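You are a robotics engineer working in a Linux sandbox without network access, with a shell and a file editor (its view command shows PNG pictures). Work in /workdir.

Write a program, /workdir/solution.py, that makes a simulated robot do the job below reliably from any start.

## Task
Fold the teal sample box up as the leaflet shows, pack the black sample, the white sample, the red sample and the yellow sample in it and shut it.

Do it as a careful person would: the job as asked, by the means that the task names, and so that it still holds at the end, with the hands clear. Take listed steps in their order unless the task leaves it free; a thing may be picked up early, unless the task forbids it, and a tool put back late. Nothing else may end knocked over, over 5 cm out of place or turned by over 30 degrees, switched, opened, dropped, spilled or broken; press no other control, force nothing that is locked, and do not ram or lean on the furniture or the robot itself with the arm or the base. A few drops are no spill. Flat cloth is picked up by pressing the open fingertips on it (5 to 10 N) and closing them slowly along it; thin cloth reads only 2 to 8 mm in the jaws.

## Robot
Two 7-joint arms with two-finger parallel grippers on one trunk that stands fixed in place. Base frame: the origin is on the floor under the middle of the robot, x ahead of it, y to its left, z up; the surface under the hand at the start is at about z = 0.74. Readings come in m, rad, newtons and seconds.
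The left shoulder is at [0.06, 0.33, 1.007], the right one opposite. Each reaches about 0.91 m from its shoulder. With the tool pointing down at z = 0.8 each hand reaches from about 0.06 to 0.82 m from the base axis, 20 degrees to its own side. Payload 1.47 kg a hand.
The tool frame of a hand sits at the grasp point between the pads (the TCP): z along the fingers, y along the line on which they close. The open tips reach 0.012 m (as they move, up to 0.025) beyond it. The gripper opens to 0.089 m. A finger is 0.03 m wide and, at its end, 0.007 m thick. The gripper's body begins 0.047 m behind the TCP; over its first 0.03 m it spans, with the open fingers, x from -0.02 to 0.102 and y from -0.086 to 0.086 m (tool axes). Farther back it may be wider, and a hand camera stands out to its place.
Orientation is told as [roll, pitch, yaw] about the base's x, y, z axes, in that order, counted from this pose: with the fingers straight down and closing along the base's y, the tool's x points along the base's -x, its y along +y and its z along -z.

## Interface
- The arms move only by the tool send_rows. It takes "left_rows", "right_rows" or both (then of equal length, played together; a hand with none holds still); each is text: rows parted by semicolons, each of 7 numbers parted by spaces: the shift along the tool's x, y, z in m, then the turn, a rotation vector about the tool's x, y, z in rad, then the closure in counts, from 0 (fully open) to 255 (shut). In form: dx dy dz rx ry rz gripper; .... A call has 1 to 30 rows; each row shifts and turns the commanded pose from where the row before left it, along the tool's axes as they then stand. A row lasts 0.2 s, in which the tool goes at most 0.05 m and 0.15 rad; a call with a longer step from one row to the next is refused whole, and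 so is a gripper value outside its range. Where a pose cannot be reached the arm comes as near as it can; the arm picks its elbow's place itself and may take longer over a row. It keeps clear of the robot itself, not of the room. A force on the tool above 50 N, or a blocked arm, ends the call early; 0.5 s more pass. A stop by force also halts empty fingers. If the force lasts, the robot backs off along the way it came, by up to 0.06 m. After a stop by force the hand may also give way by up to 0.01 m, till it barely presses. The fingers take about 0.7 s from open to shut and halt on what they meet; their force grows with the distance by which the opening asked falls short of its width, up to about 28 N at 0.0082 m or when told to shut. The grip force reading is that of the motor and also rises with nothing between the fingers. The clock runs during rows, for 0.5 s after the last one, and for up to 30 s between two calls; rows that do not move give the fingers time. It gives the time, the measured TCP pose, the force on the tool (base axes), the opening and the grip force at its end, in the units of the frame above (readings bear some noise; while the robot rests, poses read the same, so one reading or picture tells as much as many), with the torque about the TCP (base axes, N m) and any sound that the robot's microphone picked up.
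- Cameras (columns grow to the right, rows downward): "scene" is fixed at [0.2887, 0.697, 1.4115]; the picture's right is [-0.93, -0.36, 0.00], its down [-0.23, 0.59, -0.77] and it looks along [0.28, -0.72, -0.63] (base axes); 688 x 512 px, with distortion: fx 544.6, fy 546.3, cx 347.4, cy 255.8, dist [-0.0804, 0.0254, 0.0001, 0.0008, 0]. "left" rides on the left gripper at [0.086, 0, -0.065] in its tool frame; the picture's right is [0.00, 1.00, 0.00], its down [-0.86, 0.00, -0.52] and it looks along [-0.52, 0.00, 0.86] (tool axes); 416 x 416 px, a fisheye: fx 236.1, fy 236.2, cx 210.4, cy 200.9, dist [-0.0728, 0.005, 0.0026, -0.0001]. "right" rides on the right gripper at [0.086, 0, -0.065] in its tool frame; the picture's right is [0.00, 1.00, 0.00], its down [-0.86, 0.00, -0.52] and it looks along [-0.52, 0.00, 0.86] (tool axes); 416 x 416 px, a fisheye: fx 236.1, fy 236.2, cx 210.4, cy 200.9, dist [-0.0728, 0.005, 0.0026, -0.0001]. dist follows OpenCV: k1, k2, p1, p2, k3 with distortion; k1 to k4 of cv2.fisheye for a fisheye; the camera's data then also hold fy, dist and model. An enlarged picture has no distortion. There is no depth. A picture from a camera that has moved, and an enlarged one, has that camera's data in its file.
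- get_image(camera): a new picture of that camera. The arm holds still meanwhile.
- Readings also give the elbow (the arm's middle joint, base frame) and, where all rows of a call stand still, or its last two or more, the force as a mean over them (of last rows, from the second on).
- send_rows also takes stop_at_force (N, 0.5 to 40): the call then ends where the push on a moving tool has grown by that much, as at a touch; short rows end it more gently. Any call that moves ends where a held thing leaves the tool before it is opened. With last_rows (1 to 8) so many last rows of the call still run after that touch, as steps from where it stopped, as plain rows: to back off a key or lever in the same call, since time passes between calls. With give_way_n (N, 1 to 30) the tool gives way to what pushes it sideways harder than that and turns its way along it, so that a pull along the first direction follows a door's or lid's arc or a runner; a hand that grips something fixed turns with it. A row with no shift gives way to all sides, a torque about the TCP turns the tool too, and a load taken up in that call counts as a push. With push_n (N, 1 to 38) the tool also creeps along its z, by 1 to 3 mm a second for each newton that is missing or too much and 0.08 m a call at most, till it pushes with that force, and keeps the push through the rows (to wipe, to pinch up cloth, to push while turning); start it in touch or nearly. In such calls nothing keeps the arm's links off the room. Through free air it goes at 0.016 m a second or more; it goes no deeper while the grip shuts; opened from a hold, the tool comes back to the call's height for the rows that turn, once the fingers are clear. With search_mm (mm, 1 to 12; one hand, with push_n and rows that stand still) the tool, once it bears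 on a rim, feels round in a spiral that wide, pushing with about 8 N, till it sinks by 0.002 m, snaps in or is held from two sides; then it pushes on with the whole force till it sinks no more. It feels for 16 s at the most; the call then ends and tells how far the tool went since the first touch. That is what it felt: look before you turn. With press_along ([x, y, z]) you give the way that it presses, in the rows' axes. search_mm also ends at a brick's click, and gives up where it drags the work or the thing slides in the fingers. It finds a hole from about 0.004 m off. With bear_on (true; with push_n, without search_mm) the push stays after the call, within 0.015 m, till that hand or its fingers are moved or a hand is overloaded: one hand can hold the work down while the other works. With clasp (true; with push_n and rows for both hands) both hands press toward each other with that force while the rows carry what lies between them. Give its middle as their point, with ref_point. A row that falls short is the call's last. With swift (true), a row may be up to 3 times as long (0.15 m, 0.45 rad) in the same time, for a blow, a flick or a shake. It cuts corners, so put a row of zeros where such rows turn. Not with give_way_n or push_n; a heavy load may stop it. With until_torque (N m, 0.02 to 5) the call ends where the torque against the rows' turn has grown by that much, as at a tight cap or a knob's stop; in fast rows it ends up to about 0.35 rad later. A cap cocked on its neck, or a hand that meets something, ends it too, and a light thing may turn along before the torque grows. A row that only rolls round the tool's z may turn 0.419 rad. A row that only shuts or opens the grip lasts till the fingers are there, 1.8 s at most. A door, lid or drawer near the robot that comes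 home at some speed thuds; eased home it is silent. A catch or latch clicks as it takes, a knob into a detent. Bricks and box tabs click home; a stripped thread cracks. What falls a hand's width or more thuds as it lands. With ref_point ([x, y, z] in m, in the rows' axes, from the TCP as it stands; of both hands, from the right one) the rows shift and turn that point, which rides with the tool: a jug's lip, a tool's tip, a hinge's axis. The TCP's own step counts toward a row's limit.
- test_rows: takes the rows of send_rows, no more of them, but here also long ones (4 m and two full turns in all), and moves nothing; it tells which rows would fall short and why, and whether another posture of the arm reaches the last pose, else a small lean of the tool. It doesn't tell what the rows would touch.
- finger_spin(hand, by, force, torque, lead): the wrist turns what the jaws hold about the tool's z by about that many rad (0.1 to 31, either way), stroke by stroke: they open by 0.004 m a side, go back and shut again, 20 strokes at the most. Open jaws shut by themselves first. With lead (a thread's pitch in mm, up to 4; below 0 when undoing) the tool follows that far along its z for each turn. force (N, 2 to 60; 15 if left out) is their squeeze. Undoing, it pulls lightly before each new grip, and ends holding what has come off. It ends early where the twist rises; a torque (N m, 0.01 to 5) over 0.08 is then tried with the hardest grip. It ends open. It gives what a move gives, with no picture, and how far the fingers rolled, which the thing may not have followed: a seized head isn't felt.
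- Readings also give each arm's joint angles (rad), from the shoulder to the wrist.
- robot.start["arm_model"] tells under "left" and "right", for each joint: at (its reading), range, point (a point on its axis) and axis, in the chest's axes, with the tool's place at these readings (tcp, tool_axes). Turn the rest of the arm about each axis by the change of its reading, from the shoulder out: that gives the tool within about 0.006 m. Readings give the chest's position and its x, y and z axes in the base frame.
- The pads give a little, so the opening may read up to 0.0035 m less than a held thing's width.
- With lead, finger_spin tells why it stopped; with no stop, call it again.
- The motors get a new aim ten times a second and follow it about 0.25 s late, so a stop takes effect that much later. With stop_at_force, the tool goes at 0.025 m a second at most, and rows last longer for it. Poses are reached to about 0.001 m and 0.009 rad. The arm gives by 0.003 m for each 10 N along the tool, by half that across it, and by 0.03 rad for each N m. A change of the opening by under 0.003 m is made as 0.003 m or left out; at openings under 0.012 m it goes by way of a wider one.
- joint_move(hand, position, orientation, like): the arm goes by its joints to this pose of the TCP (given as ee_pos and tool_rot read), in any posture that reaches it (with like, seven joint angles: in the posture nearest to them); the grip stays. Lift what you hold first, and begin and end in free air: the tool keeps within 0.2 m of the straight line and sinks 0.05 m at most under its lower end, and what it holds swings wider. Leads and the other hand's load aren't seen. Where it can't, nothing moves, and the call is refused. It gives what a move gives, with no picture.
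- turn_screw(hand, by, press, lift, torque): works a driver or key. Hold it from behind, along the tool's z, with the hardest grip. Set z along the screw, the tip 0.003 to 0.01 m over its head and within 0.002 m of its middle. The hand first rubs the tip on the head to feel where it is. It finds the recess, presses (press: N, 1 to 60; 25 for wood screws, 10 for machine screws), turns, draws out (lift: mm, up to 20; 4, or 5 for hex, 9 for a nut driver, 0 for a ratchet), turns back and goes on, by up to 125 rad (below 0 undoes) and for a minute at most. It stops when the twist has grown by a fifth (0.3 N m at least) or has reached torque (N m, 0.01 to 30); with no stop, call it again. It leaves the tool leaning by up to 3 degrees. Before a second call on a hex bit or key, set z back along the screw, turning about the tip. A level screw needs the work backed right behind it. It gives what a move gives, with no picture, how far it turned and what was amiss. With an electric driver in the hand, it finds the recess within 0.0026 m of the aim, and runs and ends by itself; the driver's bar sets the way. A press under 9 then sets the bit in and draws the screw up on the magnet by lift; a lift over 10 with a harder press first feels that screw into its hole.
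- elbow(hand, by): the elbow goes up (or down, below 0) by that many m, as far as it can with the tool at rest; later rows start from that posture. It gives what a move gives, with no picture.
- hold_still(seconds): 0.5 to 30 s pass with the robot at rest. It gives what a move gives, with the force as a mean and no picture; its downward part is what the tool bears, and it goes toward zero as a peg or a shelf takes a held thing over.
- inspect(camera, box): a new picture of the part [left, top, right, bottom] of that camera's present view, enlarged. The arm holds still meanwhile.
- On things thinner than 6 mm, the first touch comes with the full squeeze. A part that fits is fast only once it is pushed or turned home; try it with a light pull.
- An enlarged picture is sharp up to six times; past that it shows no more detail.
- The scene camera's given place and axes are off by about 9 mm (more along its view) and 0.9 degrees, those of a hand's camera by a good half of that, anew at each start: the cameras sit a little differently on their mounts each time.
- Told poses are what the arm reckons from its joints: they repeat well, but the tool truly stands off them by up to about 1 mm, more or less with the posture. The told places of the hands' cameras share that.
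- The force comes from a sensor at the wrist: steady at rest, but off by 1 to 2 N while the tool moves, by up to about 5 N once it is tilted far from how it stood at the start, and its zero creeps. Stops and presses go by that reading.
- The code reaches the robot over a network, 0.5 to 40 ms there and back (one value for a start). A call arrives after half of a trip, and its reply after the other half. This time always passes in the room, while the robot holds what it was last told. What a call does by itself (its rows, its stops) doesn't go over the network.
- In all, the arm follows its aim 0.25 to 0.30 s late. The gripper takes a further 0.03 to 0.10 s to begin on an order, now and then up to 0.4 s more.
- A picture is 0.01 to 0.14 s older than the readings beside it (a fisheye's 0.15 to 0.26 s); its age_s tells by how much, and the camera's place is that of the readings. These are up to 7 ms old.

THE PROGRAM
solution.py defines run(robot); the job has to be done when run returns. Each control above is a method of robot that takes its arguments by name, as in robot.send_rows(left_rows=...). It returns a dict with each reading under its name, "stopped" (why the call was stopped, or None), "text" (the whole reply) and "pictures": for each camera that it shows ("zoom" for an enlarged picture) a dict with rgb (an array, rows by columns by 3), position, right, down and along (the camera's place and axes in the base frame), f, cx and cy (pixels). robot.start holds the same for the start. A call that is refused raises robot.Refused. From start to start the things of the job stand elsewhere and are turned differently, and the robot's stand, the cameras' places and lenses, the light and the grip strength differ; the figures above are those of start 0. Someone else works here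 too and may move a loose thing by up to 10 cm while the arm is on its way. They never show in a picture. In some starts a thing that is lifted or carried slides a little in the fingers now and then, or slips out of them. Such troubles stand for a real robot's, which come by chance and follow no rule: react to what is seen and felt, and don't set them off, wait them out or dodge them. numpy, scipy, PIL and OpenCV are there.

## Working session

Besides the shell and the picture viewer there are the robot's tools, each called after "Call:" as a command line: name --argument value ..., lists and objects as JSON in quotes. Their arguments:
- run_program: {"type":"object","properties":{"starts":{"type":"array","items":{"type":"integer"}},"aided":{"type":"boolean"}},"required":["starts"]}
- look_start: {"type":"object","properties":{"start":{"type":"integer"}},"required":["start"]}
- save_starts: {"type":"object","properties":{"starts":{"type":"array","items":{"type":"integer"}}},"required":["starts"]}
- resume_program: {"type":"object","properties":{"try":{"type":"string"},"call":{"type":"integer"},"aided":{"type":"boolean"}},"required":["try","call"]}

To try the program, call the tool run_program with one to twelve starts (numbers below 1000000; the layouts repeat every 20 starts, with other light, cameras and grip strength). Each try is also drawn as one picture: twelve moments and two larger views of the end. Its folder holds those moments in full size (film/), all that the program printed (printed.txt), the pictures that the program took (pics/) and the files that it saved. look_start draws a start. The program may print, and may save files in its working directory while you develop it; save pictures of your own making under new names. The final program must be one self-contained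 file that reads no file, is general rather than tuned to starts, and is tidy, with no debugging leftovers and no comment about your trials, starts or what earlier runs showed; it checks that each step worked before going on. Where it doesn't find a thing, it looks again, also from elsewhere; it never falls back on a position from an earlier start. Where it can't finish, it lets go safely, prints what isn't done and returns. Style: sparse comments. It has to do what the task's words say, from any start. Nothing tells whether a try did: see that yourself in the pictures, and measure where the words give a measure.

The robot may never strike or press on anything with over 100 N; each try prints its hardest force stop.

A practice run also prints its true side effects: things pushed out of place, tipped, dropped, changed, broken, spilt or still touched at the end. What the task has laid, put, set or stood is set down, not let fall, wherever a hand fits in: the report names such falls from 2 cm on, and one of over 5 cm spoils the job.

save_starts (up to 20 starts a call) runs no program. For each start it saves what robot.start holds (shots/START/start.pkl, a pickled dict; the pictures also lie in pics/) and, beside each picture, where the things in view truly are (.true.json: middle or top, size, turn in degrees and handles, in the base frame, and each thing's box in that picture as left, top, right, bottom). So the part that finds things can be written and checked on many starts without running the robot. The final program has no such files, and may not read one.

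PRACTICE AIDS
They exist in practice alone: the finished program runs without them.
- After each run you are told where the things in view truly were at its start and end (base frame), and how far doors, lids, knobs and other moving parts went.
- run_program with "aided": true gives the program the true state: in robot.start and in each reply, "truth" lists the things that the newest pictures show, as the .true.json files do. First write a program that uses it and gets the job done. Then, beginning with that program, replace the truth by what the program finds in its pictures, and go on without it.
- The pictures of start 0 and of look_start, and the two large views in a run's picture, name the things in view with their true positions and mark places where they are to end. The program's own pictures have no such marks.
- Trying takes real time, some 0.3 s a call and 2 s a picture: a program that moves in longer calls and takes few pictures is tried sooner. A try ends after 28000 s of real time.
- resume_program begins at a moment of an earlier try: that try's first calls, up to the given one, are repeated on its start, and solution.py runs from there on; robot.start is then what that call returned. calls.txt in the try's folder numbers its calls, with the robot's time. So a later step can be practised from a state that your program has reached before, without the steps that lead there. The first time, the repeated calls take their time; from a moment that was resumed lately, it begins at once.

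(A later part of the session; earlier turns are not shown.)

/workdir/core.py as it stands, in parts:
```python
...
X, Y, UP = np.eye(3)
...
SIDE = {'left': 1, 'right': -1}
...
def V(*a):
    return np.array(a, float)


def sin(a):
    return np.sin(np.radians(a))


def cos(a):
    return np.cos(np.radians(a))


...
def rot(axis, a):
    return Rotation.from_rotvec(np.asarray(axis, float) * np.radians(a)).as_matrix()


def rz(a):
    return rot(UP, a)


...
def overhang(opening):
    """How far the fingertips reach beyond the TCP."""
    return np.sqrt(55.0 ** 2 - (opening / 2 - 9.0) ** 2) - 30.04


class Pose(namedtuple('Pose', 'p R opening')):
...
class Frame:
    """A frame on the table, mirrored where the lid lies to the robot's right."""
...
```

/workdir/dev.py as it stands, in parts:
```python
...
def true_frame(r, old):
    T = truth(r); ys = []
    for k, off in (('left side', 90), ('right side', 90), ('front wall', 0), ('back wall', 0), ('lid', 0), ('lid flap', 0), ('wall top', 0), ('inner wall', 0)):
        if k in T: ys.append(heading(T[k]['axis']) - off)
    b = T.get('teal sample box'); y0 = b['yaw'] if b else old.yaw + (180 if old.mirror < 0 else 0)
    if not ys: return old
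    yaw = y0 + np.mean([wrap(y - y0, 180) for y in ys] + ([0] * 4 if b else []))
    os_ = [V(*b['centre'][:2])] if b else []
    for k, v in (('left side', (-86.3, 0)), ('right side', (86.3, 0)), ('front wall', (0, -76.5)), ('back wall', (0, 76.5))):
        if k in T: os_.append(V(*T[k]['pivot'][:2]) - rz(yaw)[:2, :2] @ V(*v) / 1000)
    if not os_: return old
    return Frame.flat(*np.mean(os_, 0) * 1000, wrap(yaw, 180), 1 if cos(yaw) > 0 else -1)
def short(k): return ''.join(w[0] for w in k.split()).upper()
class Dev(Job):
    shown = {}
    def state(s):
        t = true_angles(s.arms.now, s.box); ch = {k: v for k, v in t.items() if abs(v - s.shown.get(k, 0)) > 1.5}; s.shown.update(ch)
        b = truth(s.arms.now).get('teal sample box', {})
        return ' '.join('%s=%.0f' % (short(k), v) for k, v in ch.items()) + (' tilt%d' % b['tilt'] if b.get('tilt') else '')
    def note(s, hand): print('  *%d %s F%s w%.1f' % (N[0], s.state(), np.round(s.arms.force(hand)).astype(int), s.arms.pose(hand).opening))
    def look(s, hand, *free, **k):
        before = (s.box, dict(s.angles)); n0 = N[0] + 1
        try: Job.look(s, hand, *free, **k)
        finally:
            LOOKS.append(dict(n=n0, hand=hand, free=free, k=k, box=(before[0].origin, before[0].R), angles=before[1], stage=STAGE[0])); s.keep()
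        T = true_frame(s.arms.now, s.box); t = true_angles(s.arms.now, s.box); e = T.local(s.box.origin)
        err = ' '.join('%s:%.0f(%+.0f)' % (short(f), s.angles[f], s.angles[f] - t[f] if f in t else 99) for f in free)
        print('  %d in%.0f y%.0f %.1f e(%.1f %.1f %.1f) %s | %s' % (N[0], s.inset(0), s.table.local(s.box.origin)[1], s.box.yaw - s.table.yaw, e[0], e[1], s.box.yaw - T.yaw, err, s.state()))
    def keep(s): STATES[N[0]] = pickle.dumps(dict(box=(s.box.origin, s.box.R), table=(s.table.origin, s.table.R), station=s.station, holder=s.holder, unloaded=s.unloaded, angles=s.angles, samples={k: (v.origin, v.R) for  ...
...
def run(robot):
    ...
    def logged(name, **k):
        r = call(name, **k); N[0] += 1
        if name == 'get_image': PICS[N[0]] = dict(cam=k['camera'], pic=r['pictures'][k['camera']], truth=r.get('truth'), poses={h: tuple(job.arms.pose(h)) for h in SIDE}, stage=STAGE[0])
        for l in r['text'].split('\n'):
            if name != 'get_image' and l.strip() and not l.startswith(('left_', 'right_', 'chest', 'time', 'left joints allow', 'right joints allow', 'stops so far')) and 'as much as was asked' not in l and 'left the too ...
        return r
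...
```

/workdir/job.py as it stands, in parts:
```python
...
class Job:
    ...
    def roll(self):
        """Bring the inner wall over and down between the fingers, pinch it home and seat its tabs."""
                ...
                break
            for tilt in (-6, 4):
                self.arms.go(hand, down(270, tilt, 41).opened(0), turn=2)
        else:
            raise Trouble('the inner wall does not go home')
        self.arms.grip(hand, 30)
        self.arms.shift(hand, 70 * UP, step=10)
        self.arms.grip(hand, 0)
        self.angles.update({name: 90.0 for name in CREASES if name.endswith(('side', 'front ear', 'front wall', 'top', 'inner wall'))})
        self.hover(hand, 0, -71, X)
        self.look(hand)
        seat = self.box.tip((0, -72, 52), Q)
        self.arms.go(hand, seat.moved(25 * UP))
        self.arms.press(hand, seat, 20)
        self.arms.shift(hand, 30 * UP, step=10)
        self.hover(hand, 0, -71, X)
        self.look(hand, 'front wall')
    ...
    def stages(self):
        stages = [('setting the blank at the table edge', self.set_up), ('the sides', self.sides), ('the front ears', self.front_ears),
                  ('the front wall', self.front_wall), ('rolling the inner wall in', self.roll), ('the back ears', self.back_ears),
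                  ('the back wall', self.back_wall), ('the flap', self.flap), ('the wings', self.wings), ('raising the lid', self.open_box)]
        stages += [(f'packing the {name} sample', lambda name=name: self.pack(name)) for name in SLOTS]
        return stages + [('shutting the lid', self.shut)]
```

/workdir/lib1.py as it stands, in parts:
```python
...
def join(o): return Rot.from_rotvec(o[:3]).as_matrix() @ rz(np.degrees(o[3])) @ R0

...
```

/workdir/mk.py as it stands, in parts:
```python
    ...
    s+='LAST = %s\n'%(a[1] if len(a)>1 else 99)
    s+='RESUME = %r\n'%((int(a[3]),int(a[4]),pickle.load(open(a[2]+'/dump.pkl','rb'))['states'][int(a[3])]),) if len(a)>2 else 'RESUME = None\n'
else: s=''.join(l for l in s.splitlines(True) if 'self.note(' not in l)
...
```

```bash
cd /workdir && cat > data.py <<'E'
import pickle, numpy as np, cv2
def load(run): return pickle.load(open(run+'/dump.pkl','rb'))
CHAIN=[('034',0,65),('038',65,146),('039',146,168),('041',168,225),('042',225,258),('043',258,370),('045',370,999)]
def chain16():
    out=dict(looks=[],pics={},states={})
    for r,a,b in CHAIN:
        d=load(f'runs/{r}_start16')
        out['looks']+=[l for l in d['looks'] if a<l['n']<=b]
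        for k in ('pics','states'): out[k].update({n:v for n,v in d[k].items() if a<n<=b})
    return out
def sheet(imgs,path,cols=6,scale=0.5,labels=None):
    ims=[]
    for i,im in enumerate(imgs):
        im=cv2.resize(np.ascontiguousarray(im[:,:,::-1]),None,fx=scale,fy=scale,interpolation=cv2.INTER_AREA if scale<1 else cv2.INTER_LINEAR)
        if labels: cv2.putText(im,str(labels[i]),(2,12),0,0.42,(0,255,255),1)
        ims.append(im)
    h=max(i.shape[0] for i in ims); w=max(i.shape[1] for i in ims)
    S=np.zeros((h*((len(ims)+cols-1)//cols),w*cols,3),'u1')
    for i,im in enumerate(ims): S[i//cols*h:i//cols*h+im.shape[0],i%cols*w:i%cols*w+im.shape[1]]=im
    cv2.imwrite(path,S)
E
python3 - <<'E'
from data import *
d=chain16(); P={n:p for n,p in d['pics'].items() if p['cam']!='scene'}
print(len(P), {k:(v if k!='rgb' else v.shape) for k,v in next(iter(P.values()))['pic'].items()})
ns=sorted(P)
sheet([P[n]['pic']['rgb'] for n in ns[:42]],'v/a.png',7,0.52,[f"{n}{P[n]['cam'][0]}" for n in ns[:42]])
sheet([P[n]['pic']['rgb'] for n in ns[42:]],'v/b.png',7,0.52,[f"{n}{P[n]['cam'][0]}" for n in ns[42:]])
E
```

```text
78 {'position': array([0.4701, 0.4549, 1.1458]), 'right': array([ 1.    , -0.0026,  0.0032]), 'down': array([-0.0039, -0.8556,  0.5177]), 'along': array([ 0.0015, -0.5177, -0.8556]), 'f': 236.1, 'cx': 210.4, 'cy': 200.9, 'fy': 236.2, 'dist': array([-0.0728,  0.005 ,  0.0026, -0.0001]), 'model': 'fisheye', 'age_s': 0.222, 'rgb': (416, 416, 3)}
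```

View /workdir/v/a.png

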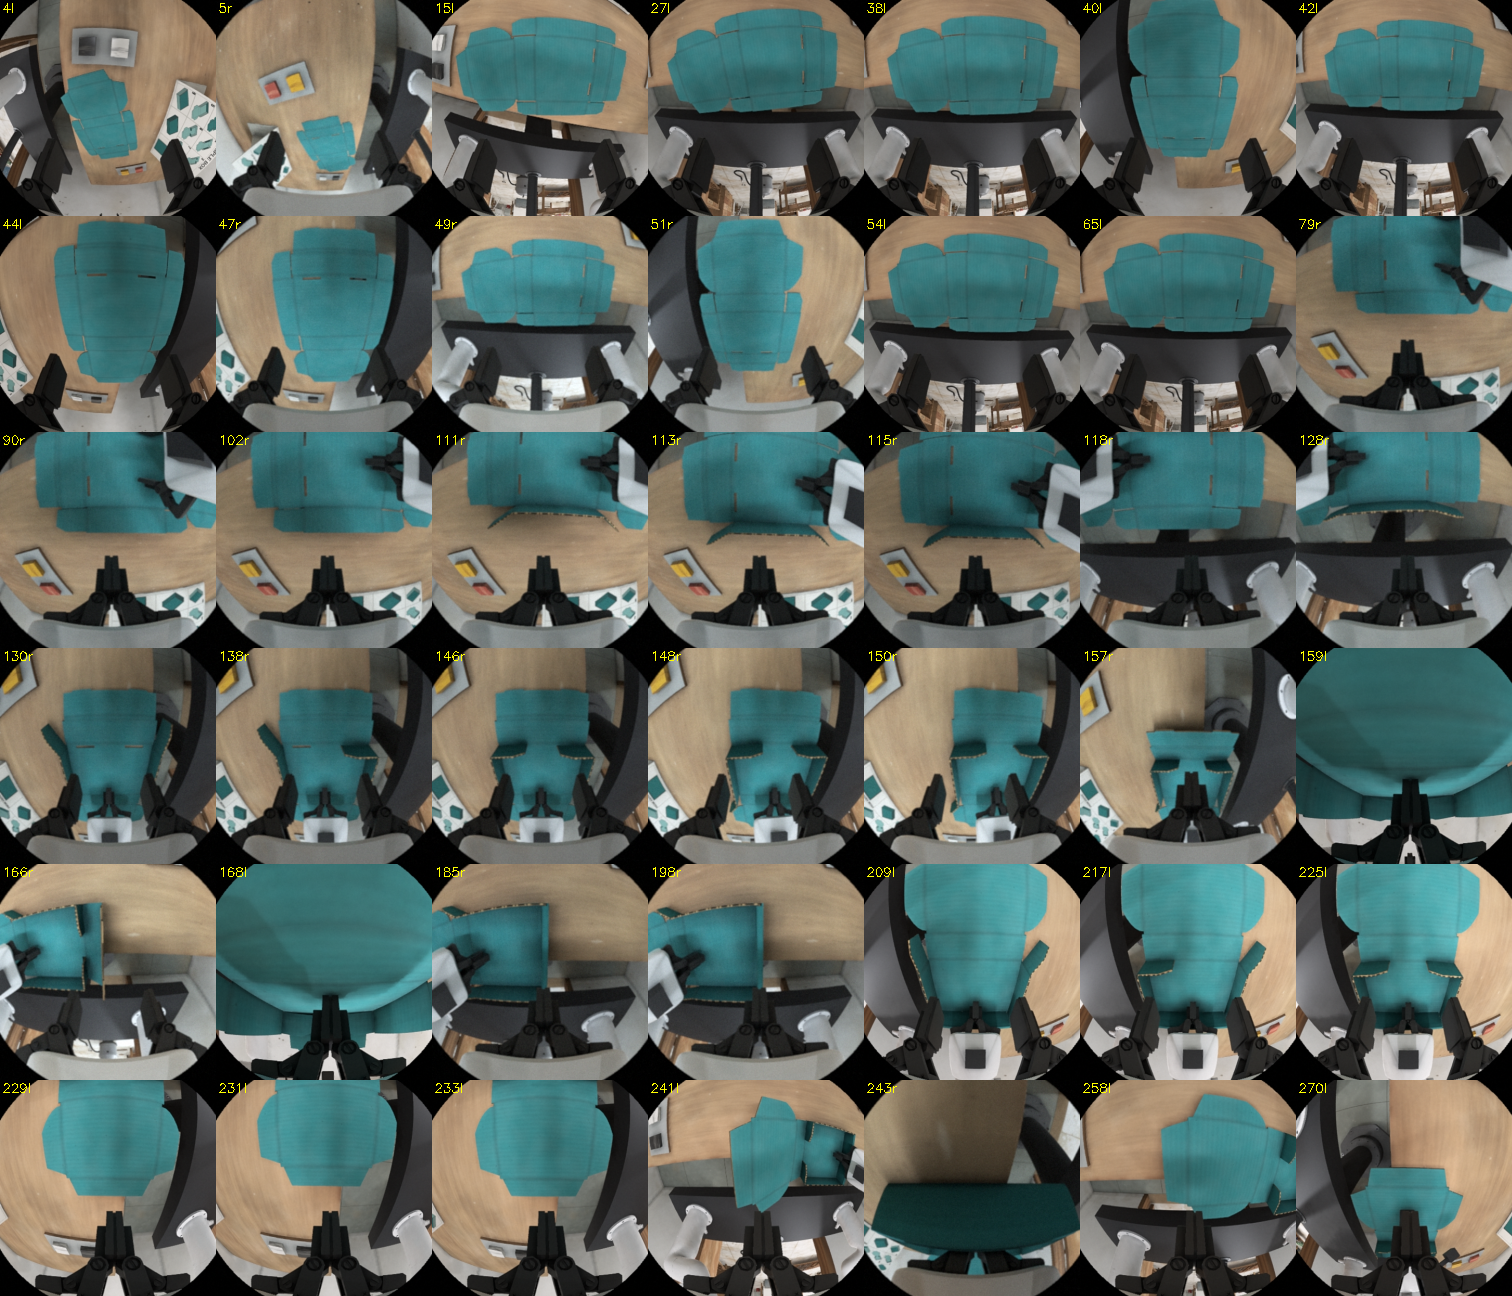

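View /workdir/v/b.png

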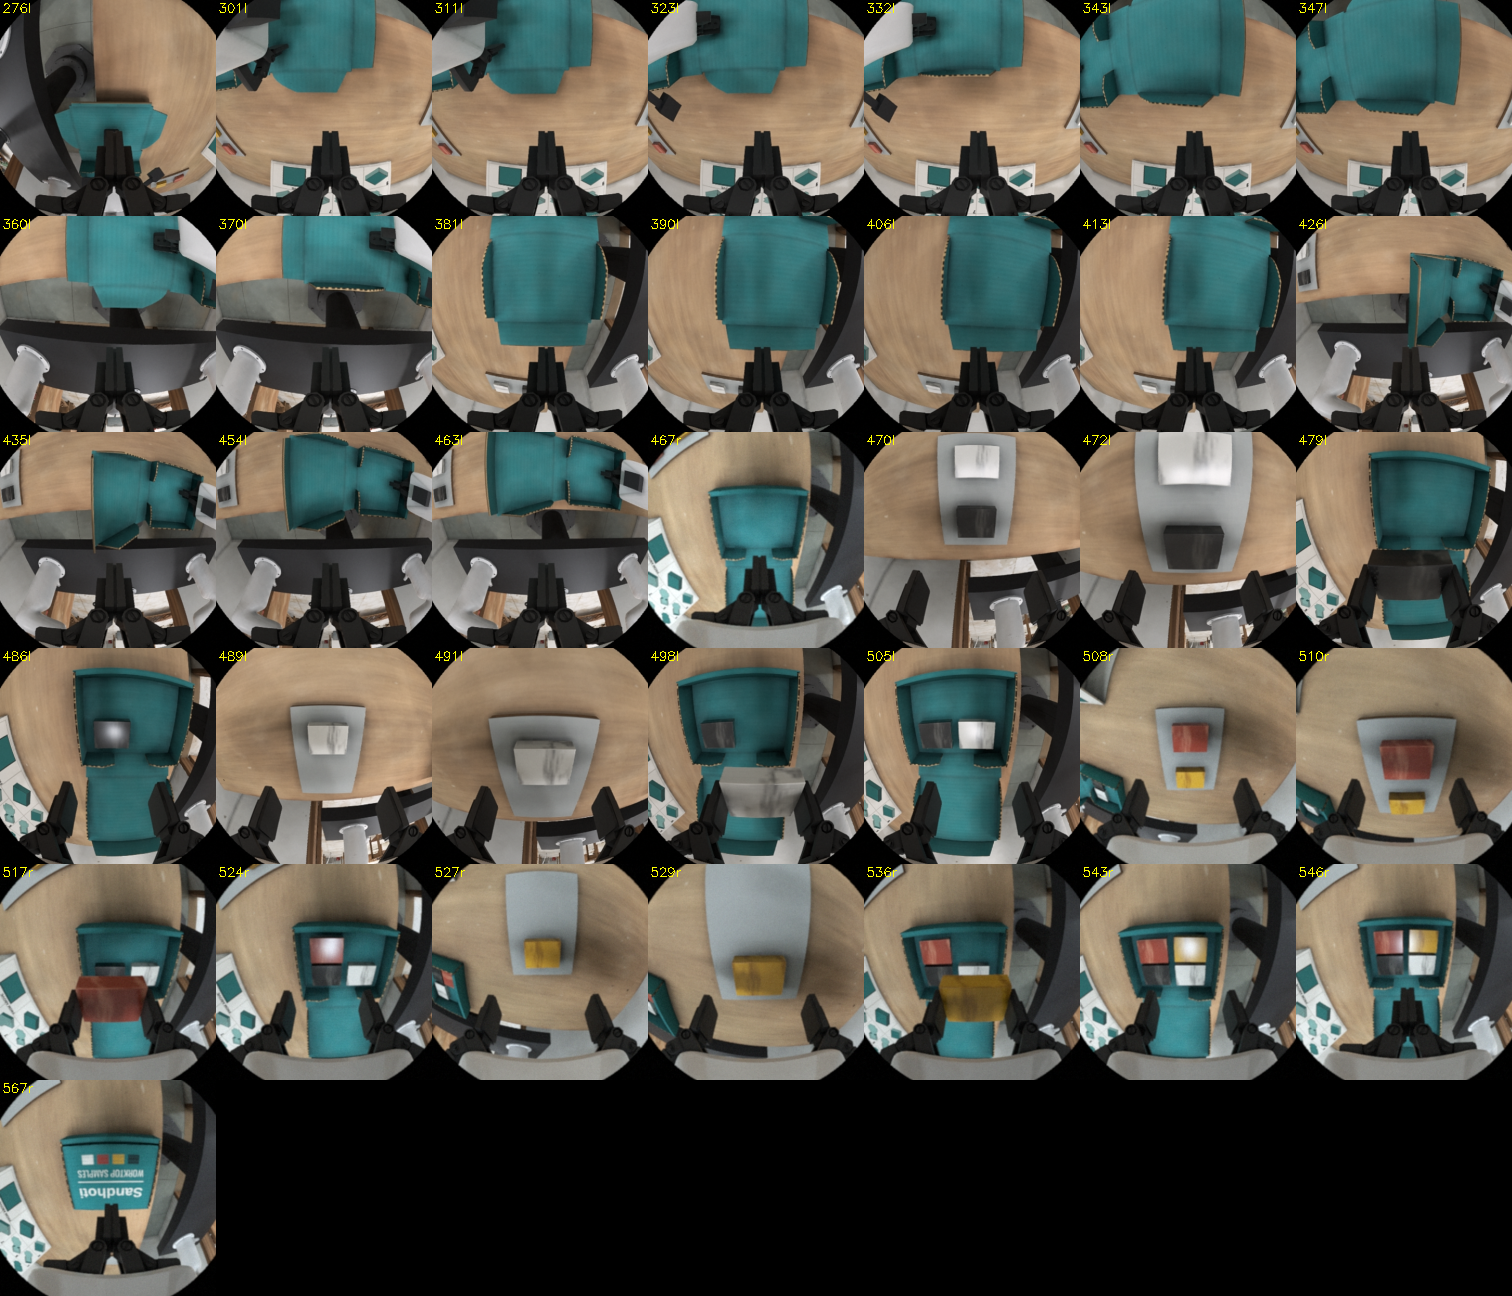

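```bash
cd /workdir && python3 - <<'E'
from data import *
d=chain16(); P=d['pics']
def teal(rgb):
    r,g,b=cv2.GaussianBlur(rgb.astype('f4'),(0,0),0.6).transpose(2,0,1)
    return (np.minimum(g,b)-r)/(r+g+b+25)
ims=[]
for n,(x,y) in ((146,(100,120)),(166,(30,60)),(370,(120,40))):
    rgb=P[n]['pic']['rgb'][y:y+170,x:x+220]; t=teal(rgb)
    ims+=[rgb,np.repeat((np.clip((t+0.05)/0.35,0,1)*255).astype('u1')[...,None],3,2)]
sheet(ims[0::2]+ims[1::2],'v/a.png',3,2.2)
import glob
ims=[]
for s in range(20):
    f=sorted(glob.glob(f'shots/{s}/pics/*left.png'))[0]; im=cv2.imread(f)[:,:,::-1]; t=teal(im); ims.append(im)
    m=t>0.1; print(s, np.round(np.percentile(t[m],[25,50,90]),2) if m.sum() else None, np.round(np.percentile(t[~m & (im.sum(2)>30)],[50,90,98]),3),end=' | ')
sheet(ims,'v/b.png',7,0.5,list(range(20)))
E
```

```text
0 [0.14 0.15 0.16] [-0.081 -0.05   0.009] | 1 [0.17 0.17 0.19] [-0.047 -0.025  0.012] | 2 [0.18 0.19 0.2 ] [-0.027 -0.007  0.051] | 3 [0.16 0.17 0.18] [-0.052 -0.035  0.021] | 4 [0.16 0.17 0.18] [-0.039 -0.026 -0.015] | 5 [0.17 0.17 0.19] [-0.043 -0.019 -0.005] | 6 [0.19 0.2  0.21] [-0.016  0.015  0.044] | 7 [0.16 0.17 0.18] [-0.053 -0.021 -0.01 ] | 8 [0.19 0.2  0.21] [0.006 0.022 0.03 ] | 9 [0.15 0.16 0.17] [-0.059 -0.032 -0.001] | 10 [0.18 0.19 0.2 ] [-0.012  0.006  0.06 ] | 11 [0.16 0.16 0.18] [-0.08  -0.041  0.026] | 12 [0.18 0.19 0.2 ] [-0.046 -0.009  0.056] | 13 [0.18 0.19 0.2 ] [-0.069 -0.012  0.013] | 14 [0.18 0.19 0.2 ] [-0.028 -0.005  0.055] | 15 [0.17 0.18 0.19] [-0.028 -0.007  0.036] | 16 [0.18 0.19 0.2 ] [-0.021 -0.004  0.058] | 17 [0.18 0.19 0.2 ] [-0.028 -0.     0.032] | 18 [0.15 0.15 0.17] [-0.06  -0.041 -0.032] | 19 [0.18 0.18 0.2 ] [-0.021 -0.003  0.01 ] | 
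```

View /workdir/v/a.png

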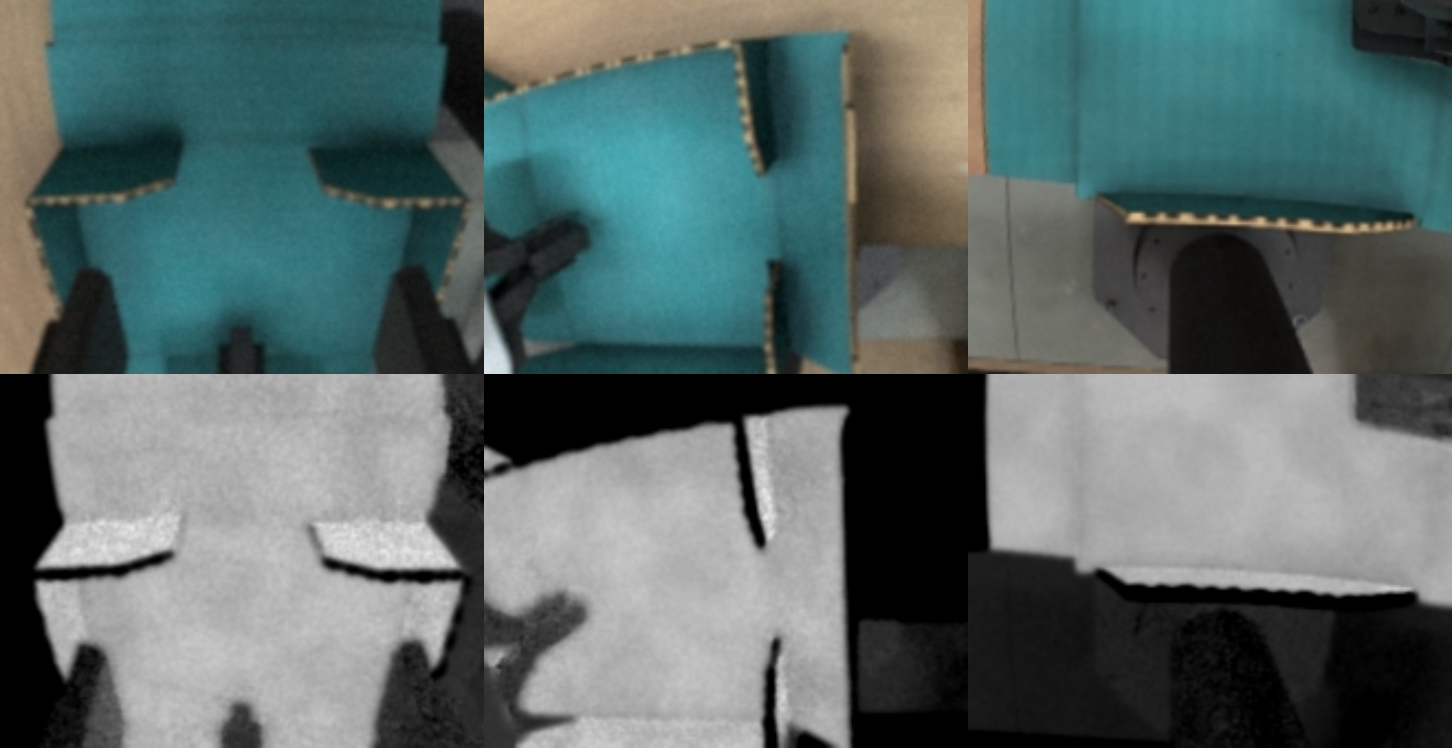

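View /workdir/v/b.png

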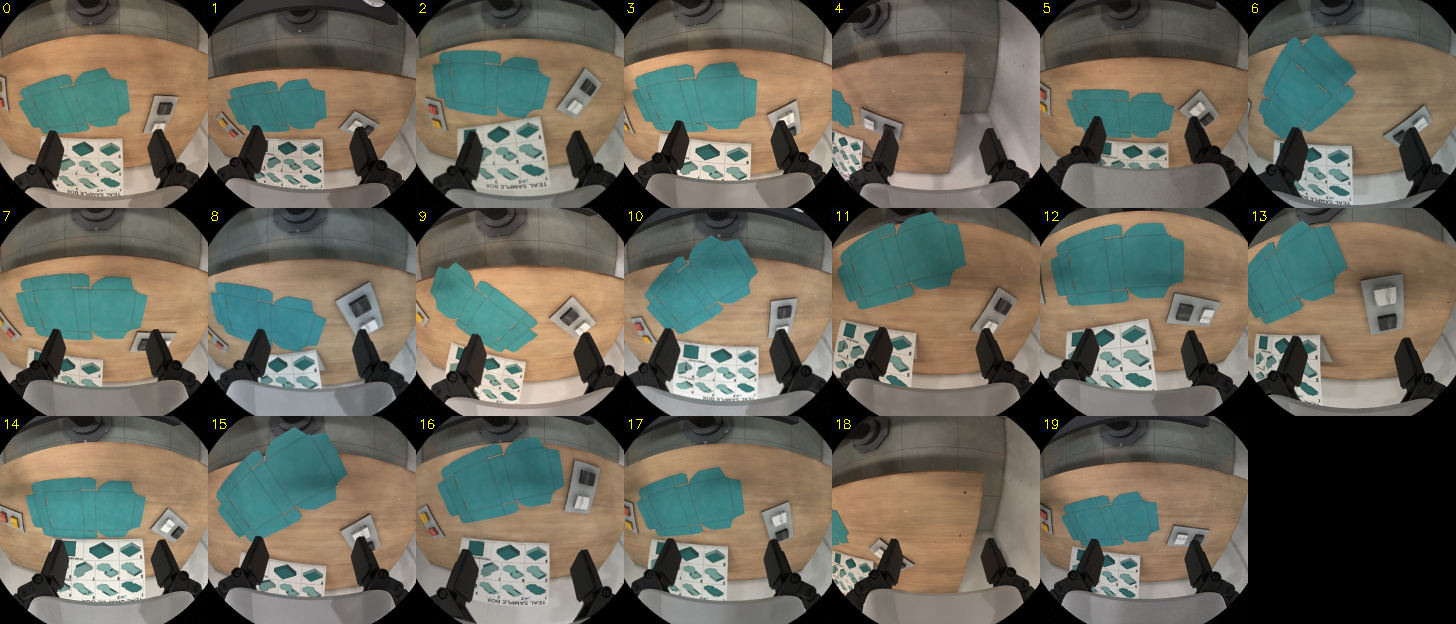

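```bash
cd /workdir && cat > card.py <<'E'

ENDS = {'near': -1, 'far': 1}
Panel = namedtuple('Panel', 'parent hinge direction outline')


def band(y0, y1, half0, half1=None):
    return [(-half0, y0), (half0, y0), (half1 or half0, y1), (-(half1 or half0), y1)]


def blank():
    """The panels in the flat blank's frame: origin in the base's middle, y toward the lid, x away from the robot."""
    panels = {'base': Panel(None, (0, 76.5), -Y, band(76.5, -76.5, 86.3)),
              'front wall': Panel('base', (0, -76.5), -Y, band(-76.5, -124.5, 88)),
              'wall top': Panel('front wall', (0, -124.5), -Y, band(-124.5, -131.3, 84)),
              'inner wall': Panel('wall top', (0, -131.3), -Y, band(-131.3, -178, 81.5)),
              'back wall': Panel(None, (0, 76.5), Y, band(76.5, 124.6, 87)),
              'lid': Panel('back wall', (0, 124.6), Y, band(124.6, 267.7, 83)),
              'flap': Panel('lid', (0, 267.7), Y, band(267.7, 309, 77, 66.5))}
    for end, s in ENDS.items():
        for name, parent, hinge, direction, outline in (
                ('side', 'base', (86.3, 0), s * X, [(86.3, -74.5), (134.7, -74.5), (134.7, 74.5), (86.3, 74.5)]),
                ('front ear', end + ' side', (0, -73.2), -Y, [(90, -73.2), (133, -73.2), (133, -114.5), (123, -133.5), (90, -133.5)]),
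                ('back ear', end + ' side', (0, 73.2), Y, [(90, 73.2), (133, 73.2), (133, 109.5), (123, 128.5), (90, 128.5)]),
                ('wing', 'lid', (82, 0), s * X, [(82, 131), (92, 134), (101, 141), (113, 155), (123, 175), (123, 247), (82, 262)]),
                ('tab', 'inner wall', (0, -178), -Y, [(30, -178), (65, -178), (65, -181.3), (30, -181.3)])):
            panels[f'{end} {name}'] = Panel(parent, (s * hinge[0], hinge[1]), direction, [(s * x, y) for x, y in outline])
    return panels


class Card:
    """The blank as slabs of 3 mm card, teal on their faces and plain on their cut edges."""

    def __init__(self):
        self.panels = blank()
        self.names = list(self.panels)
        self.planes = np.tile(V(0, 0, 1, 3), (len(self.names), 9, 1))
        self.planes[:, 1] = 0, 0, -1, 0
        self.teal = np.ones((len(self.names), 9), bool)
        points = []
        for i, panel in enumerate(self.panels.values()):
            corners = np.c_[panel.outline, np.zeros(len(panel.outline))]
            for k, (a, b) in enumerate(zip(corners, np.roll(corners, -1, 0)), 2):
                length = np.linalg.norm(b - a)
                along = (b - a) / length
                out = np.cross(along, UP) * np.sign(np.cross(along, UP) @ (a - corners.mean(0)))
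                self.planes[i, k] = *out, out @ a
                self.teal[i, k] = self.covers((a + b) / 2 + 0.5 * out)
                points += [(i, *(a + d * along + z * UP), *along) for d in np.arange(2, length - 1, 4) for z in (0, 3)]
        points = np.array(points)
        self.owner, self.points, self.tangents = points[:, 0].astype(int), points[:, 1:4], points[:, 4:]

    def covers(self, q):
        return any(cv2.pointPolygonTest(np.float32(p.outline), (q[0], q[1]), False) > 0 for p in self.panels.values())

    def family(self, names):
        """Which panels move with these creases."""
        moved = set(names)
        for name, panel in self.panels.items():
            if panel.parent in moved:
                moved.add(name)
        return np.array([name in moved for name in self.names])

    def placed(self, state):
        box = Frame.flat(state['x'], state['y'], state['yaw'], state['mirror'])
        frames = {None: (box.R, box.origin)}
        for name, panel in self.panels.items():
            R, origin = frames[panel.parent]
            e, a, hinge = panel.direction, state.get(name, 0), V(*panel.hinge, 1.5)
            turn = np.eye(3) + (cos(a) - 1) * (np.outer(e, e) + np.outer(UP, UP)) + sin(a) * (np.outer(UP, e) - np.outer(e, UP))
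            frames[name] = R @ turn, origin + R @ (hinge - turn @ hinge)
        return [np.array([frames[name][k] for name in self.names]) for k in (0, 1)]

    def world(self, placed, which):
        owner = self.owner[which]
        return np.einsum('nij,nj->ni', placed[0][owner], self.points[which]) + placed[1][owner]

    def looks_teal(self, placed, eye, targets):
        normals = np.einsum('pij,pkj->pki', placed[0], self.planes[..., :3])
        room = self.planes[..., 3] + np.einsum('pki,pi->pk', normals, placed[1] - eye)
        rate = ((targets - eye) @ normals.reshape(-1, 3).T).reshape(-1, *room.shape) + 1e-12
        reach = room / rate
        entries = np.where(rate < 0, reach, -np.inf)
        entry = entries.max(2)
        entry[entry >= np.where(rate > 0, reach, np.inf).min(2)] = np.inf
        rays, first = np.arange(len(targets)), entry.argmin(1)
        return np.isfinite(entry[rays, first]) & self.teal[first, entries[rays, first].argmax(1)]

    def edges(self, view, state, wanted=None):
        """The outline points at which teal ends in this view, their places, and the way out of the teal."""
        placed = self.placed(state)
        which = np.flatnonzero(wanted[self.owner]) if wanted is not None else np.arange(len(self.owner))
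        which = which[view.sees(self.world(placed, which))]
        points = self.world(placed, which)
        across = np.cross(np.einsum('nij,nj->ni', placed[0][self.owner[which]], self.tangents[which]), points - view.p)
        across /= np.linalg.norm(across, axis=1, keepdims=True) + 1e-9
        a, b, c, d = (self.looks_teal(placed, view.p, points + k * across) for k in (-2.2, -0.2, 0.2, 2.2))
        keep = (a == b) & (b != c) & (c == d)
        return which[keep], points[keep], across[keep] * np.where(b[keep], 1, -1)[:, None]

E
cat > sight.py <<'E'

SWING = {'base': (0, 14, 2), 'front wall': (-3, 100, 2), 'wall top': (0, 100, 3), 'inner wall': (0, 110, 3),
         'back wall': (-2, 95, 1), 'lid': (-3, 100, 1.5), 'flap': (-3, 120, 3)}
for end in ENDS:
    SWING.update({end + ' side': (-4, 125, 2.5), end + ' wing': (-4, 125, 3), end + ' front ear': (-60, 120, 2.5), end + ' back ear': (-60, 120, 2.5)})
CREASES = list(SWING)


def pick(image, pixels):
    flat = np.float32(pixels).reshape(-1, pixels.shape[-2], 2)
    return cv2.remap(image, flat, None, cv2.INTER_LINEAR).reshape(pixels.shape[:-1] + image.shape[2:])


def hand_balls(pose):
    """Balls (middle and radius) that cover a hand."""
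    half, tip = pose.opening / 2, overhang(pose.opening)
    balls = [(0, 0, -95, 60), (0, 0, -150, 62), (0, 0, -215, 62), (0, 0, -280, 62), (-45, 0, -130, 35), (55, 0, -65, 18), (86, 0, -65, 24)]
    for s in (-1, 1):
        balls += [(0, s * (half + 4), tip - 10, 18), (0, s * (half + 9), tip - 32, 21), (0, s * (half * 0.7 + 28), tip - 58, 27)]
    return [(pose.p + pose.R @ ball[:3], ball[3]) for ball in balls]


class View:
    """A picture from a hand's camera."""

    def __init__(self, hand, picture, mount, balls):
        self.hand, self.picture = hand, picture
        self.mounted(mount)
        self.balls = [(middle, radius) for middle, radius in balls if np.linalg.norm(middle - self.p) > radius + 20]
        self.rgb = cv2.GaussianBlur(np.float32(picture['rgb']), (0, 0), 0.6)
        r, g, b = self.rgb.transpose(2, 0, 1)
        self.excess = np.minimum(g, b) - r
        self.hue = self.excess / (r + g + b + 25)
        level = np.median(self.hue[self.hue > 0.1]) if (self.hue > 0.1).sum() > 200 else 0.18
        self.teal = np.clip((self.hue - level + 0.15) / 0.13, 0, 1).astype('f4')

    def mounted(self, mount):
        R = np.array([self.picture[k] for k in ('right', 'down', 'along')]).T
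        self.p, self.R = V(*self.picture['position']) * 1000 + R @ mount[:3], R @ rot(mount[3:], 1)

    def pixels(self, points):
        c, q = self.picture, (points - self.p) @ self.R
        radius = np.hypot(q[..., 0], q[..., 1]) + 1e-9
        angle = np.minimum(np.arctan2(radius, q[..., 2]), 1.5)
        scale = angle * np.polyval([*c['dist'][::-1], 1], angle ** 2) / radius
        return q[..., :2] * scale[..., None] * (c['f'], c['fy']) + (c['cx'], c['cy'])

    def sees(self, points):
        pixels, rays = self.pixels(points), points - self.p
        length = np.linalg.norm(rays, axis=-1)
        seen = (rays @ self.R[:, 2] > cos(57) * length) & (pixels > 5).all(-1) & (pixels < V(*self.rgb.shape[1::-1]) - 6).all(-1)
        for middle, radius in self.balls:
            d = middle - self.p
            nearest = np.clip(rays @ d / length, 0, length)
            seen &= d @ d - 2 * nearest * (rays @ d) / length + nearest ** 2 > radius ** 2
        return seen

    def match(self, points, outward, reach):
        """For each point its pixel, the way out of the teal there, and how far that way the teal ends (nan: nowhere)."""
        pixels = self.pixels(points)
        normals = self.pixels(points + outward) - pixels
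        normals /= np.linalg.norm(normals, axis=1, keepdims=True) + 1e-9
        if not len(points):
            return pixels, normals, np.zeros(0)
        offsets = np.arange(-reach - 2.5, reach + 2.6, 0.5)
        line = pixels[:, None] + offsets[:, None] * normals[:, None]
        teal, excess = pick(self.teal, line), pick(self.excess, line)
        step = (excess[:, 2:-6] - excess[:, 6:-2]) * (teal[:, :-8] - teal[:, 8:] > 0.35)
        inner = step[:, 1:-1]
        peaks = (inner >= step[:, :-2]) & (inner > step[:, 2:]) & (inner > 5)
        best = np.where(peaks, np.abs(offsets[5:-5]), np.inf).argmin(1)
        a, b, c = (step[np.arange(len(best)), best + k] for k in range(3))
        found = offsets[5 + best] + 0.25 * (a - c) / np.minimum(a - 2 * b + c, -1e-6)
        return pixels, normals, np.where(peaks.any(1), found, np.nan)


class Eyes:
    def __init__(self, arms):
        self.arms = arms
        self.model = Card()
        self.mount = {hand: np.zeros(6) for hand in SIDE}

    def view(self, hand, laden=False):
        picture = self.arms.call('get_image', camera=hand)['pictures'][hand]
        balls = [ball for h in SIDE for ball in hand_balls(self.arms.pose(h))]
        return View(hand, picture, self.mount[hand], balls + [(self.arms.pose(hand).p, 42)] * laden)

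    def agreement(self, view, state, wanted=None, reach=4):
        _, points, outward = self.model.edges(view, state, wanted)
        return np.nan_to_num(1 - (view.match(points, outward, reach)[2] / (reach + 0.5)) ** 2)

    def slide_into_place(self, view, state, wanted, shift, turn):
        _, points, outward = self.model.edges(view, state, wanted)
        if len(points) < 10:
            return state
        points, outward = points[::len(points) // 200 + 1], outward[::len(points) // 200 + 1]
        step = np.clip(shift / 8, 2, 5)
        teal = cv2.GaussianBlur(view.teal, (0, 0), step / 2)
        grid = np.arange(-(shift // step), shift // step + 1) * step
        moves = np.stack([*np.meshgrid(grid, grid), np.zeros((len(grid),) * 2)], -1).reshape(-1, 1, 3)
        middle, origin, best = points.mean(0), V(state['x'], state['y'], 0), (-np.inf,)
        for yaw in np.arange(-turn, turn + 0.1, step / 2):
            inner, outer = ((points + k * outward - middle) @ rz(yaw).T + middle + moves for k in (-step / 2 - 1, step / 2 + 1))
            score = (pick(teal, view.pixels(inner)) - pick(teal, view.pixels(outer))).mean(1)
            score -= 0.03 * (np.linalg.norm(moves[:, 0], axis=1) / shift + abs(yaw) / turn)
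            if score.max() > best[0]:
                best = score.max(), rz(yaw) @ (origin - middle) + middle + moves[score.argmax(), 0], yaw
        return {**state, 'x': best[1][0], 'y': best[1][1], 'yaw': state['yaw'] + best[2]}

    def swing_into_place(self, view, state, name):
        wanted, angles = self.model.family([name]), np.arange(*SWING[name])
        scores = [(self.agreement(view, {**state, name: a}, wanted) - 0.4).sum() - 0.03 * abs(a - state[name]) for a in angles]
        return {**state, name: angles[np.argmax(scores)]}

    def refine(self, views, state, spread, reaches=(5, 3, 2.5, 2)):
        """Least squares on the distances to the teal's edges; gives the state and how uncertain it is."""
        names, weights = list(spread), 1 / V(*spread.values())
        start = V(*(state[name] for name in names))

        def project(values, matches):
            trial = {**state, **dict(zip(names, values))}
            placed, out = self.model.placed(trial), []
            for view, which, normals, _ in matches:
                if (view.hand, 0) in trial:
                    view.mounted(V(*(trial[view.hand, k] for k in range(6))))
                out.append((view.pixels(self.model.world(placed, which)) * normals).sum(1))
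            return np.concatenate(out)
        values = start.copy()
        for reach in reaches:
            matches = []
            for view in views:
                which, points, outward = self.model.edges(view, state)
                pixels, normals, off = view.match(points, outward, reach)
                found = np.isfinite(off)
                matches.append((view, which[found], normals[found], ((pixels * normals).sum(1) + off)[found]))
            targets, now = np.concatenate([m[3] for m in matches]), project(values, matches)
            slopes = np.stack([project(values + 0.1 * e, matches) - now for e in np.eye(len(names))], 1) / 0.1
            change = np.zeros(len(names))
            for _ in range(4):
                trust = 0.5 / (1 + ((targets - now - slopes @ change) / (reach / 3)) ** 2)
                normal = slopes.T * trust @ slopes + np.diag(weights ** 2)
                change = np.linalg.solve(normal, slopes.T * trust @ (targets - now) + weights ** 2 * (start - values))
            values = values + change
            project(values, matches)
            state = {**state, **dict(zip(names, values))}
        return state, dict(zip(names, np.sqrt(np.diag(np.linalg.inv(normal)))))

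    def fit(self, view, state, free, shift, turn):
        """Lay the model on a picture; gives the state, its uncertainty, and the share of its edges that are there."""
        fixed = ~self.model.family(free)
        enough = len(self.model.edges(view, state, fixed)[0]) > 50
        state = self.slide_into_place(view, state, fixed if enough else None, shift, turn)
        for name in list(free) + list(free[:-1]):
            state = self.swing_into_place(view, state, name)
        spread = {'x': 5, 'y': 5, 'yaw': 3, **{name: 2 for name in CREASES if state[name]}, **{name: 15 for name in free}}
        state, doubt = self.refine([view], state, spread)
        agreement = self.agreement(view, state, reach=2)
        return state, doubt, (agreement > 0).sum() / max(len(agreement), 60)

E
cat > vt.py <<'E'
import sys, time, pickle, numpy as np, cv2
from data import *
exec(''.join(open(p+'.py').read() for p in ('core','card','sight')))
src=open('dev.py').read(); exec(src[:src.index('class Dev')])
class FakeArms:
    def set(s,p): s.p=p
    def call(s,name,camera): return {'pictures':{camera:s.p['pic']}}
    def pose(s,h): return Pose(*s.p['poses'][h])
A=FakeArms(); E=Eyes(A)
def view(p,laden=False): A.set(p); return E.view(p['cam'],laden)
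def draw(v,state,scale=2):
    im=cv2.resize(v.picture['rgb'],None,fx=scale,fy=scale).copy(); w,P,o=E.model.edges(v,state); px,n,off=v.match(P,o,2)
    for q,f in zip(px,off): cv2.circle(im,tuple(int(round(((c+.5)*scale-.5)*16)) for c in q),16,(255,255,0) if np.isfinite(f) else (255,0,0),-1,cv2.LINE_AA,4)
    return im
def mk(B,angles): return {**dict.fromkeys(CREASES,0.0),**angles,'x':B.origin[0],'y':B.origin[1],'yaw':B.yaw,'mirror':B.mirror}
E
cat > t1.py <<'E'
from vt import *
d=chain16(); P=d['pics']
B=true_frame(P[42],None); print(B.origin,B.yaw)
views=[view(P[n]) for n in (40,42,44,47,49,51)]
st=mk(B,{}); sp={'x':5,'y':5,'yaw':3}
for h in SIDE:
    for k in range(6): st[h,k]=0.0; sp[h,k]=4 if k<3 else 0.6
t=time.time(); st,db=E.refine(views,st,sp,(14,10,6,4,3,2,2)); print(time.time()-t)
print({k:round(float(v),2) for k,v in st.items() if k in sp}); print(np.round(list(db.values()),2))
pickle.dump({h:V(*(st[h,k] for k in range(6))) for h in SIDE},open('v/mount16.pkl','wb'))
sheet([draw(v,st) for v in views[:6:5]]+[draw(views[2],st)],'v/a.png',2,1)
B=Frame.flat(st['x'],st['y'],st['yaw'])
# mean signed offsets per model edge
rows={}
for v in views:
    w,Pt,o=E.model.edges(v,st); px,n,off=v.match(Pt,o,4); sc=np.linalg.norm(v.pixels(Pt+o)-px,axis=1)
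    for i,f,s in zip(w,off,sc): rows.setdefault((E.model.names[E.model.owner[i]],tuple(np.round(E.model.tangents[i,:2],2).tolist())),[]).append(f/s)
print('; '.join('%s%s n%d %.0f%% %.1f±%.1f'%(short(k[0]),k[1],len(v),100*np.isfinite(v).mean(),np.nanmean(v),np.nanstd(v)) for k,v in rows.items() if len(v)>8 and np.isfinite(v).any()))
E
python3 t1.py
```

```text
[332.8 -56.6 740. ] 2.1743660255831117
1.6363577842712402
{'x': 332.31, 'y': -57.02, 'yaw': 2.36, ('left', 0): -1.35, ('left', 1): -5.07, ('left', 2): 16.98, ('left', 3): -0.83, ('left', 4): -0.44, ('left', 5): -0.85, ('right', 0): 0.01, ('right', 1): -2.45, ('right', 2): -0.53, ('right', 3): -0.26, ('right', 4): -0.17, ('right', 5): 0.23}
[0.15 0.11 0.15 0.72 0.42 0.17 0.07 0.13 0.12 0.81 0.48 0.18 0.07 0.14
 0.12]
FW(-1.0, 0.0) n16 100% 1.3±0.6; WT(-1.0, 0.0) n12 58% -1.5±2.4; IW(0.0, -1.0) n88 100% 1.0±0.9; IW(-1.0, 0.0) n132 100% -0.1±0.5; IW(0.0, 1.0) n66 100% 0.8±0.8; BW(0.0, 1.0) n96 100% -1.0±0.3; BW(-1.0, 0.0) n10 90% -0.1±0.6; BW(0.0, -1.0) n72 32% -1.9±0.5; L(0.0, 1.0) n30 100% 0.3±0.7; L(-1.0, 0.0) n18 100% 0.9±0.8; L(0.0, -1.0) n22 95% -0.3±0.7; F(-0.25, 0.97) n58 100% 0.1±0.5; F(-0.25, -0.97) n59 100% -0.5±0.7; NS(0.0, 1.0) n214 100% 0.7±0.4; NFE(0.0, -1.0) n42 100% 0.4±0.6; NFE(1.0, 0.0) n46 100% 0.4±0.4; NFE(0.0, 1.0) n18 33% 0.1±0.2; NBE(0.0, 1.0) n52 100% 0.5±0.5; NBE(0.47, 0.88) n26 100% 0.2±0.5; NBE(1.0, 0.0) n41 100% 0.3±0.9; NBE(0.0, -1.0) n78 32% -0.4±0.3; NW(-0.96, 0.29) n12 92% -0.0±0.7; NW(-0.79, 0.61) n15 100% 0.1±0.7; NW(-0.65, 0.76) n20 100% -0.3±0.5; NW(-0.45, 0.89) n24 100% -0.7±0.4; NW(0.0, 1.0) n72 100% -0.5±0.6; NW(0.94, 0.34) n58 100% -0.2±0.8; NT(1.0, 0.0) n48 100% -0.3±0.6; FS(0.0, 1.0) n222 100% 0.2±0.3; FFE(0.0, -1.0) n60 100% -0.1±0.4; FFE(-0.47, -0.88) n30 100% -0.4±0.4; FFE(-1.0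, 0.0) n56 100% -0.2±0.7; FFE(0.0, 1.0) n20 85% -1.0±0.8; FBE(0.0, 1.0) n52 100% 0.1±0.2; FBE(-0.47, 0.88) n30 100% 0.0±0.3; FBE(-1.0, 0.0) n48 100% 0.2±0.6; FBE(0.0, -1.0) n104 98% -1.2±0.3; FW(0.96, 0.29) n12 100% 0.3±0.7; FW(0.79, 0.61) n18 100% 0.3±0.6; FW(0.65, 0.76) n24 100% 0.0±0.5; FW(0.45, 0.89) n35 100% -0.6±0.4; FW(0.0, 1.0) n105 100% -0.4±0.3; FW(-0.94, 0.34) n66 100% -0.4±0.8; FT(-1.0, 0.0) n48 100% -0.7±0.5; F(-1.0, 0.0) n165 100% -0.5±0.4; NFE(0.47, -0.88) n20 100% -0.3±0.4
```

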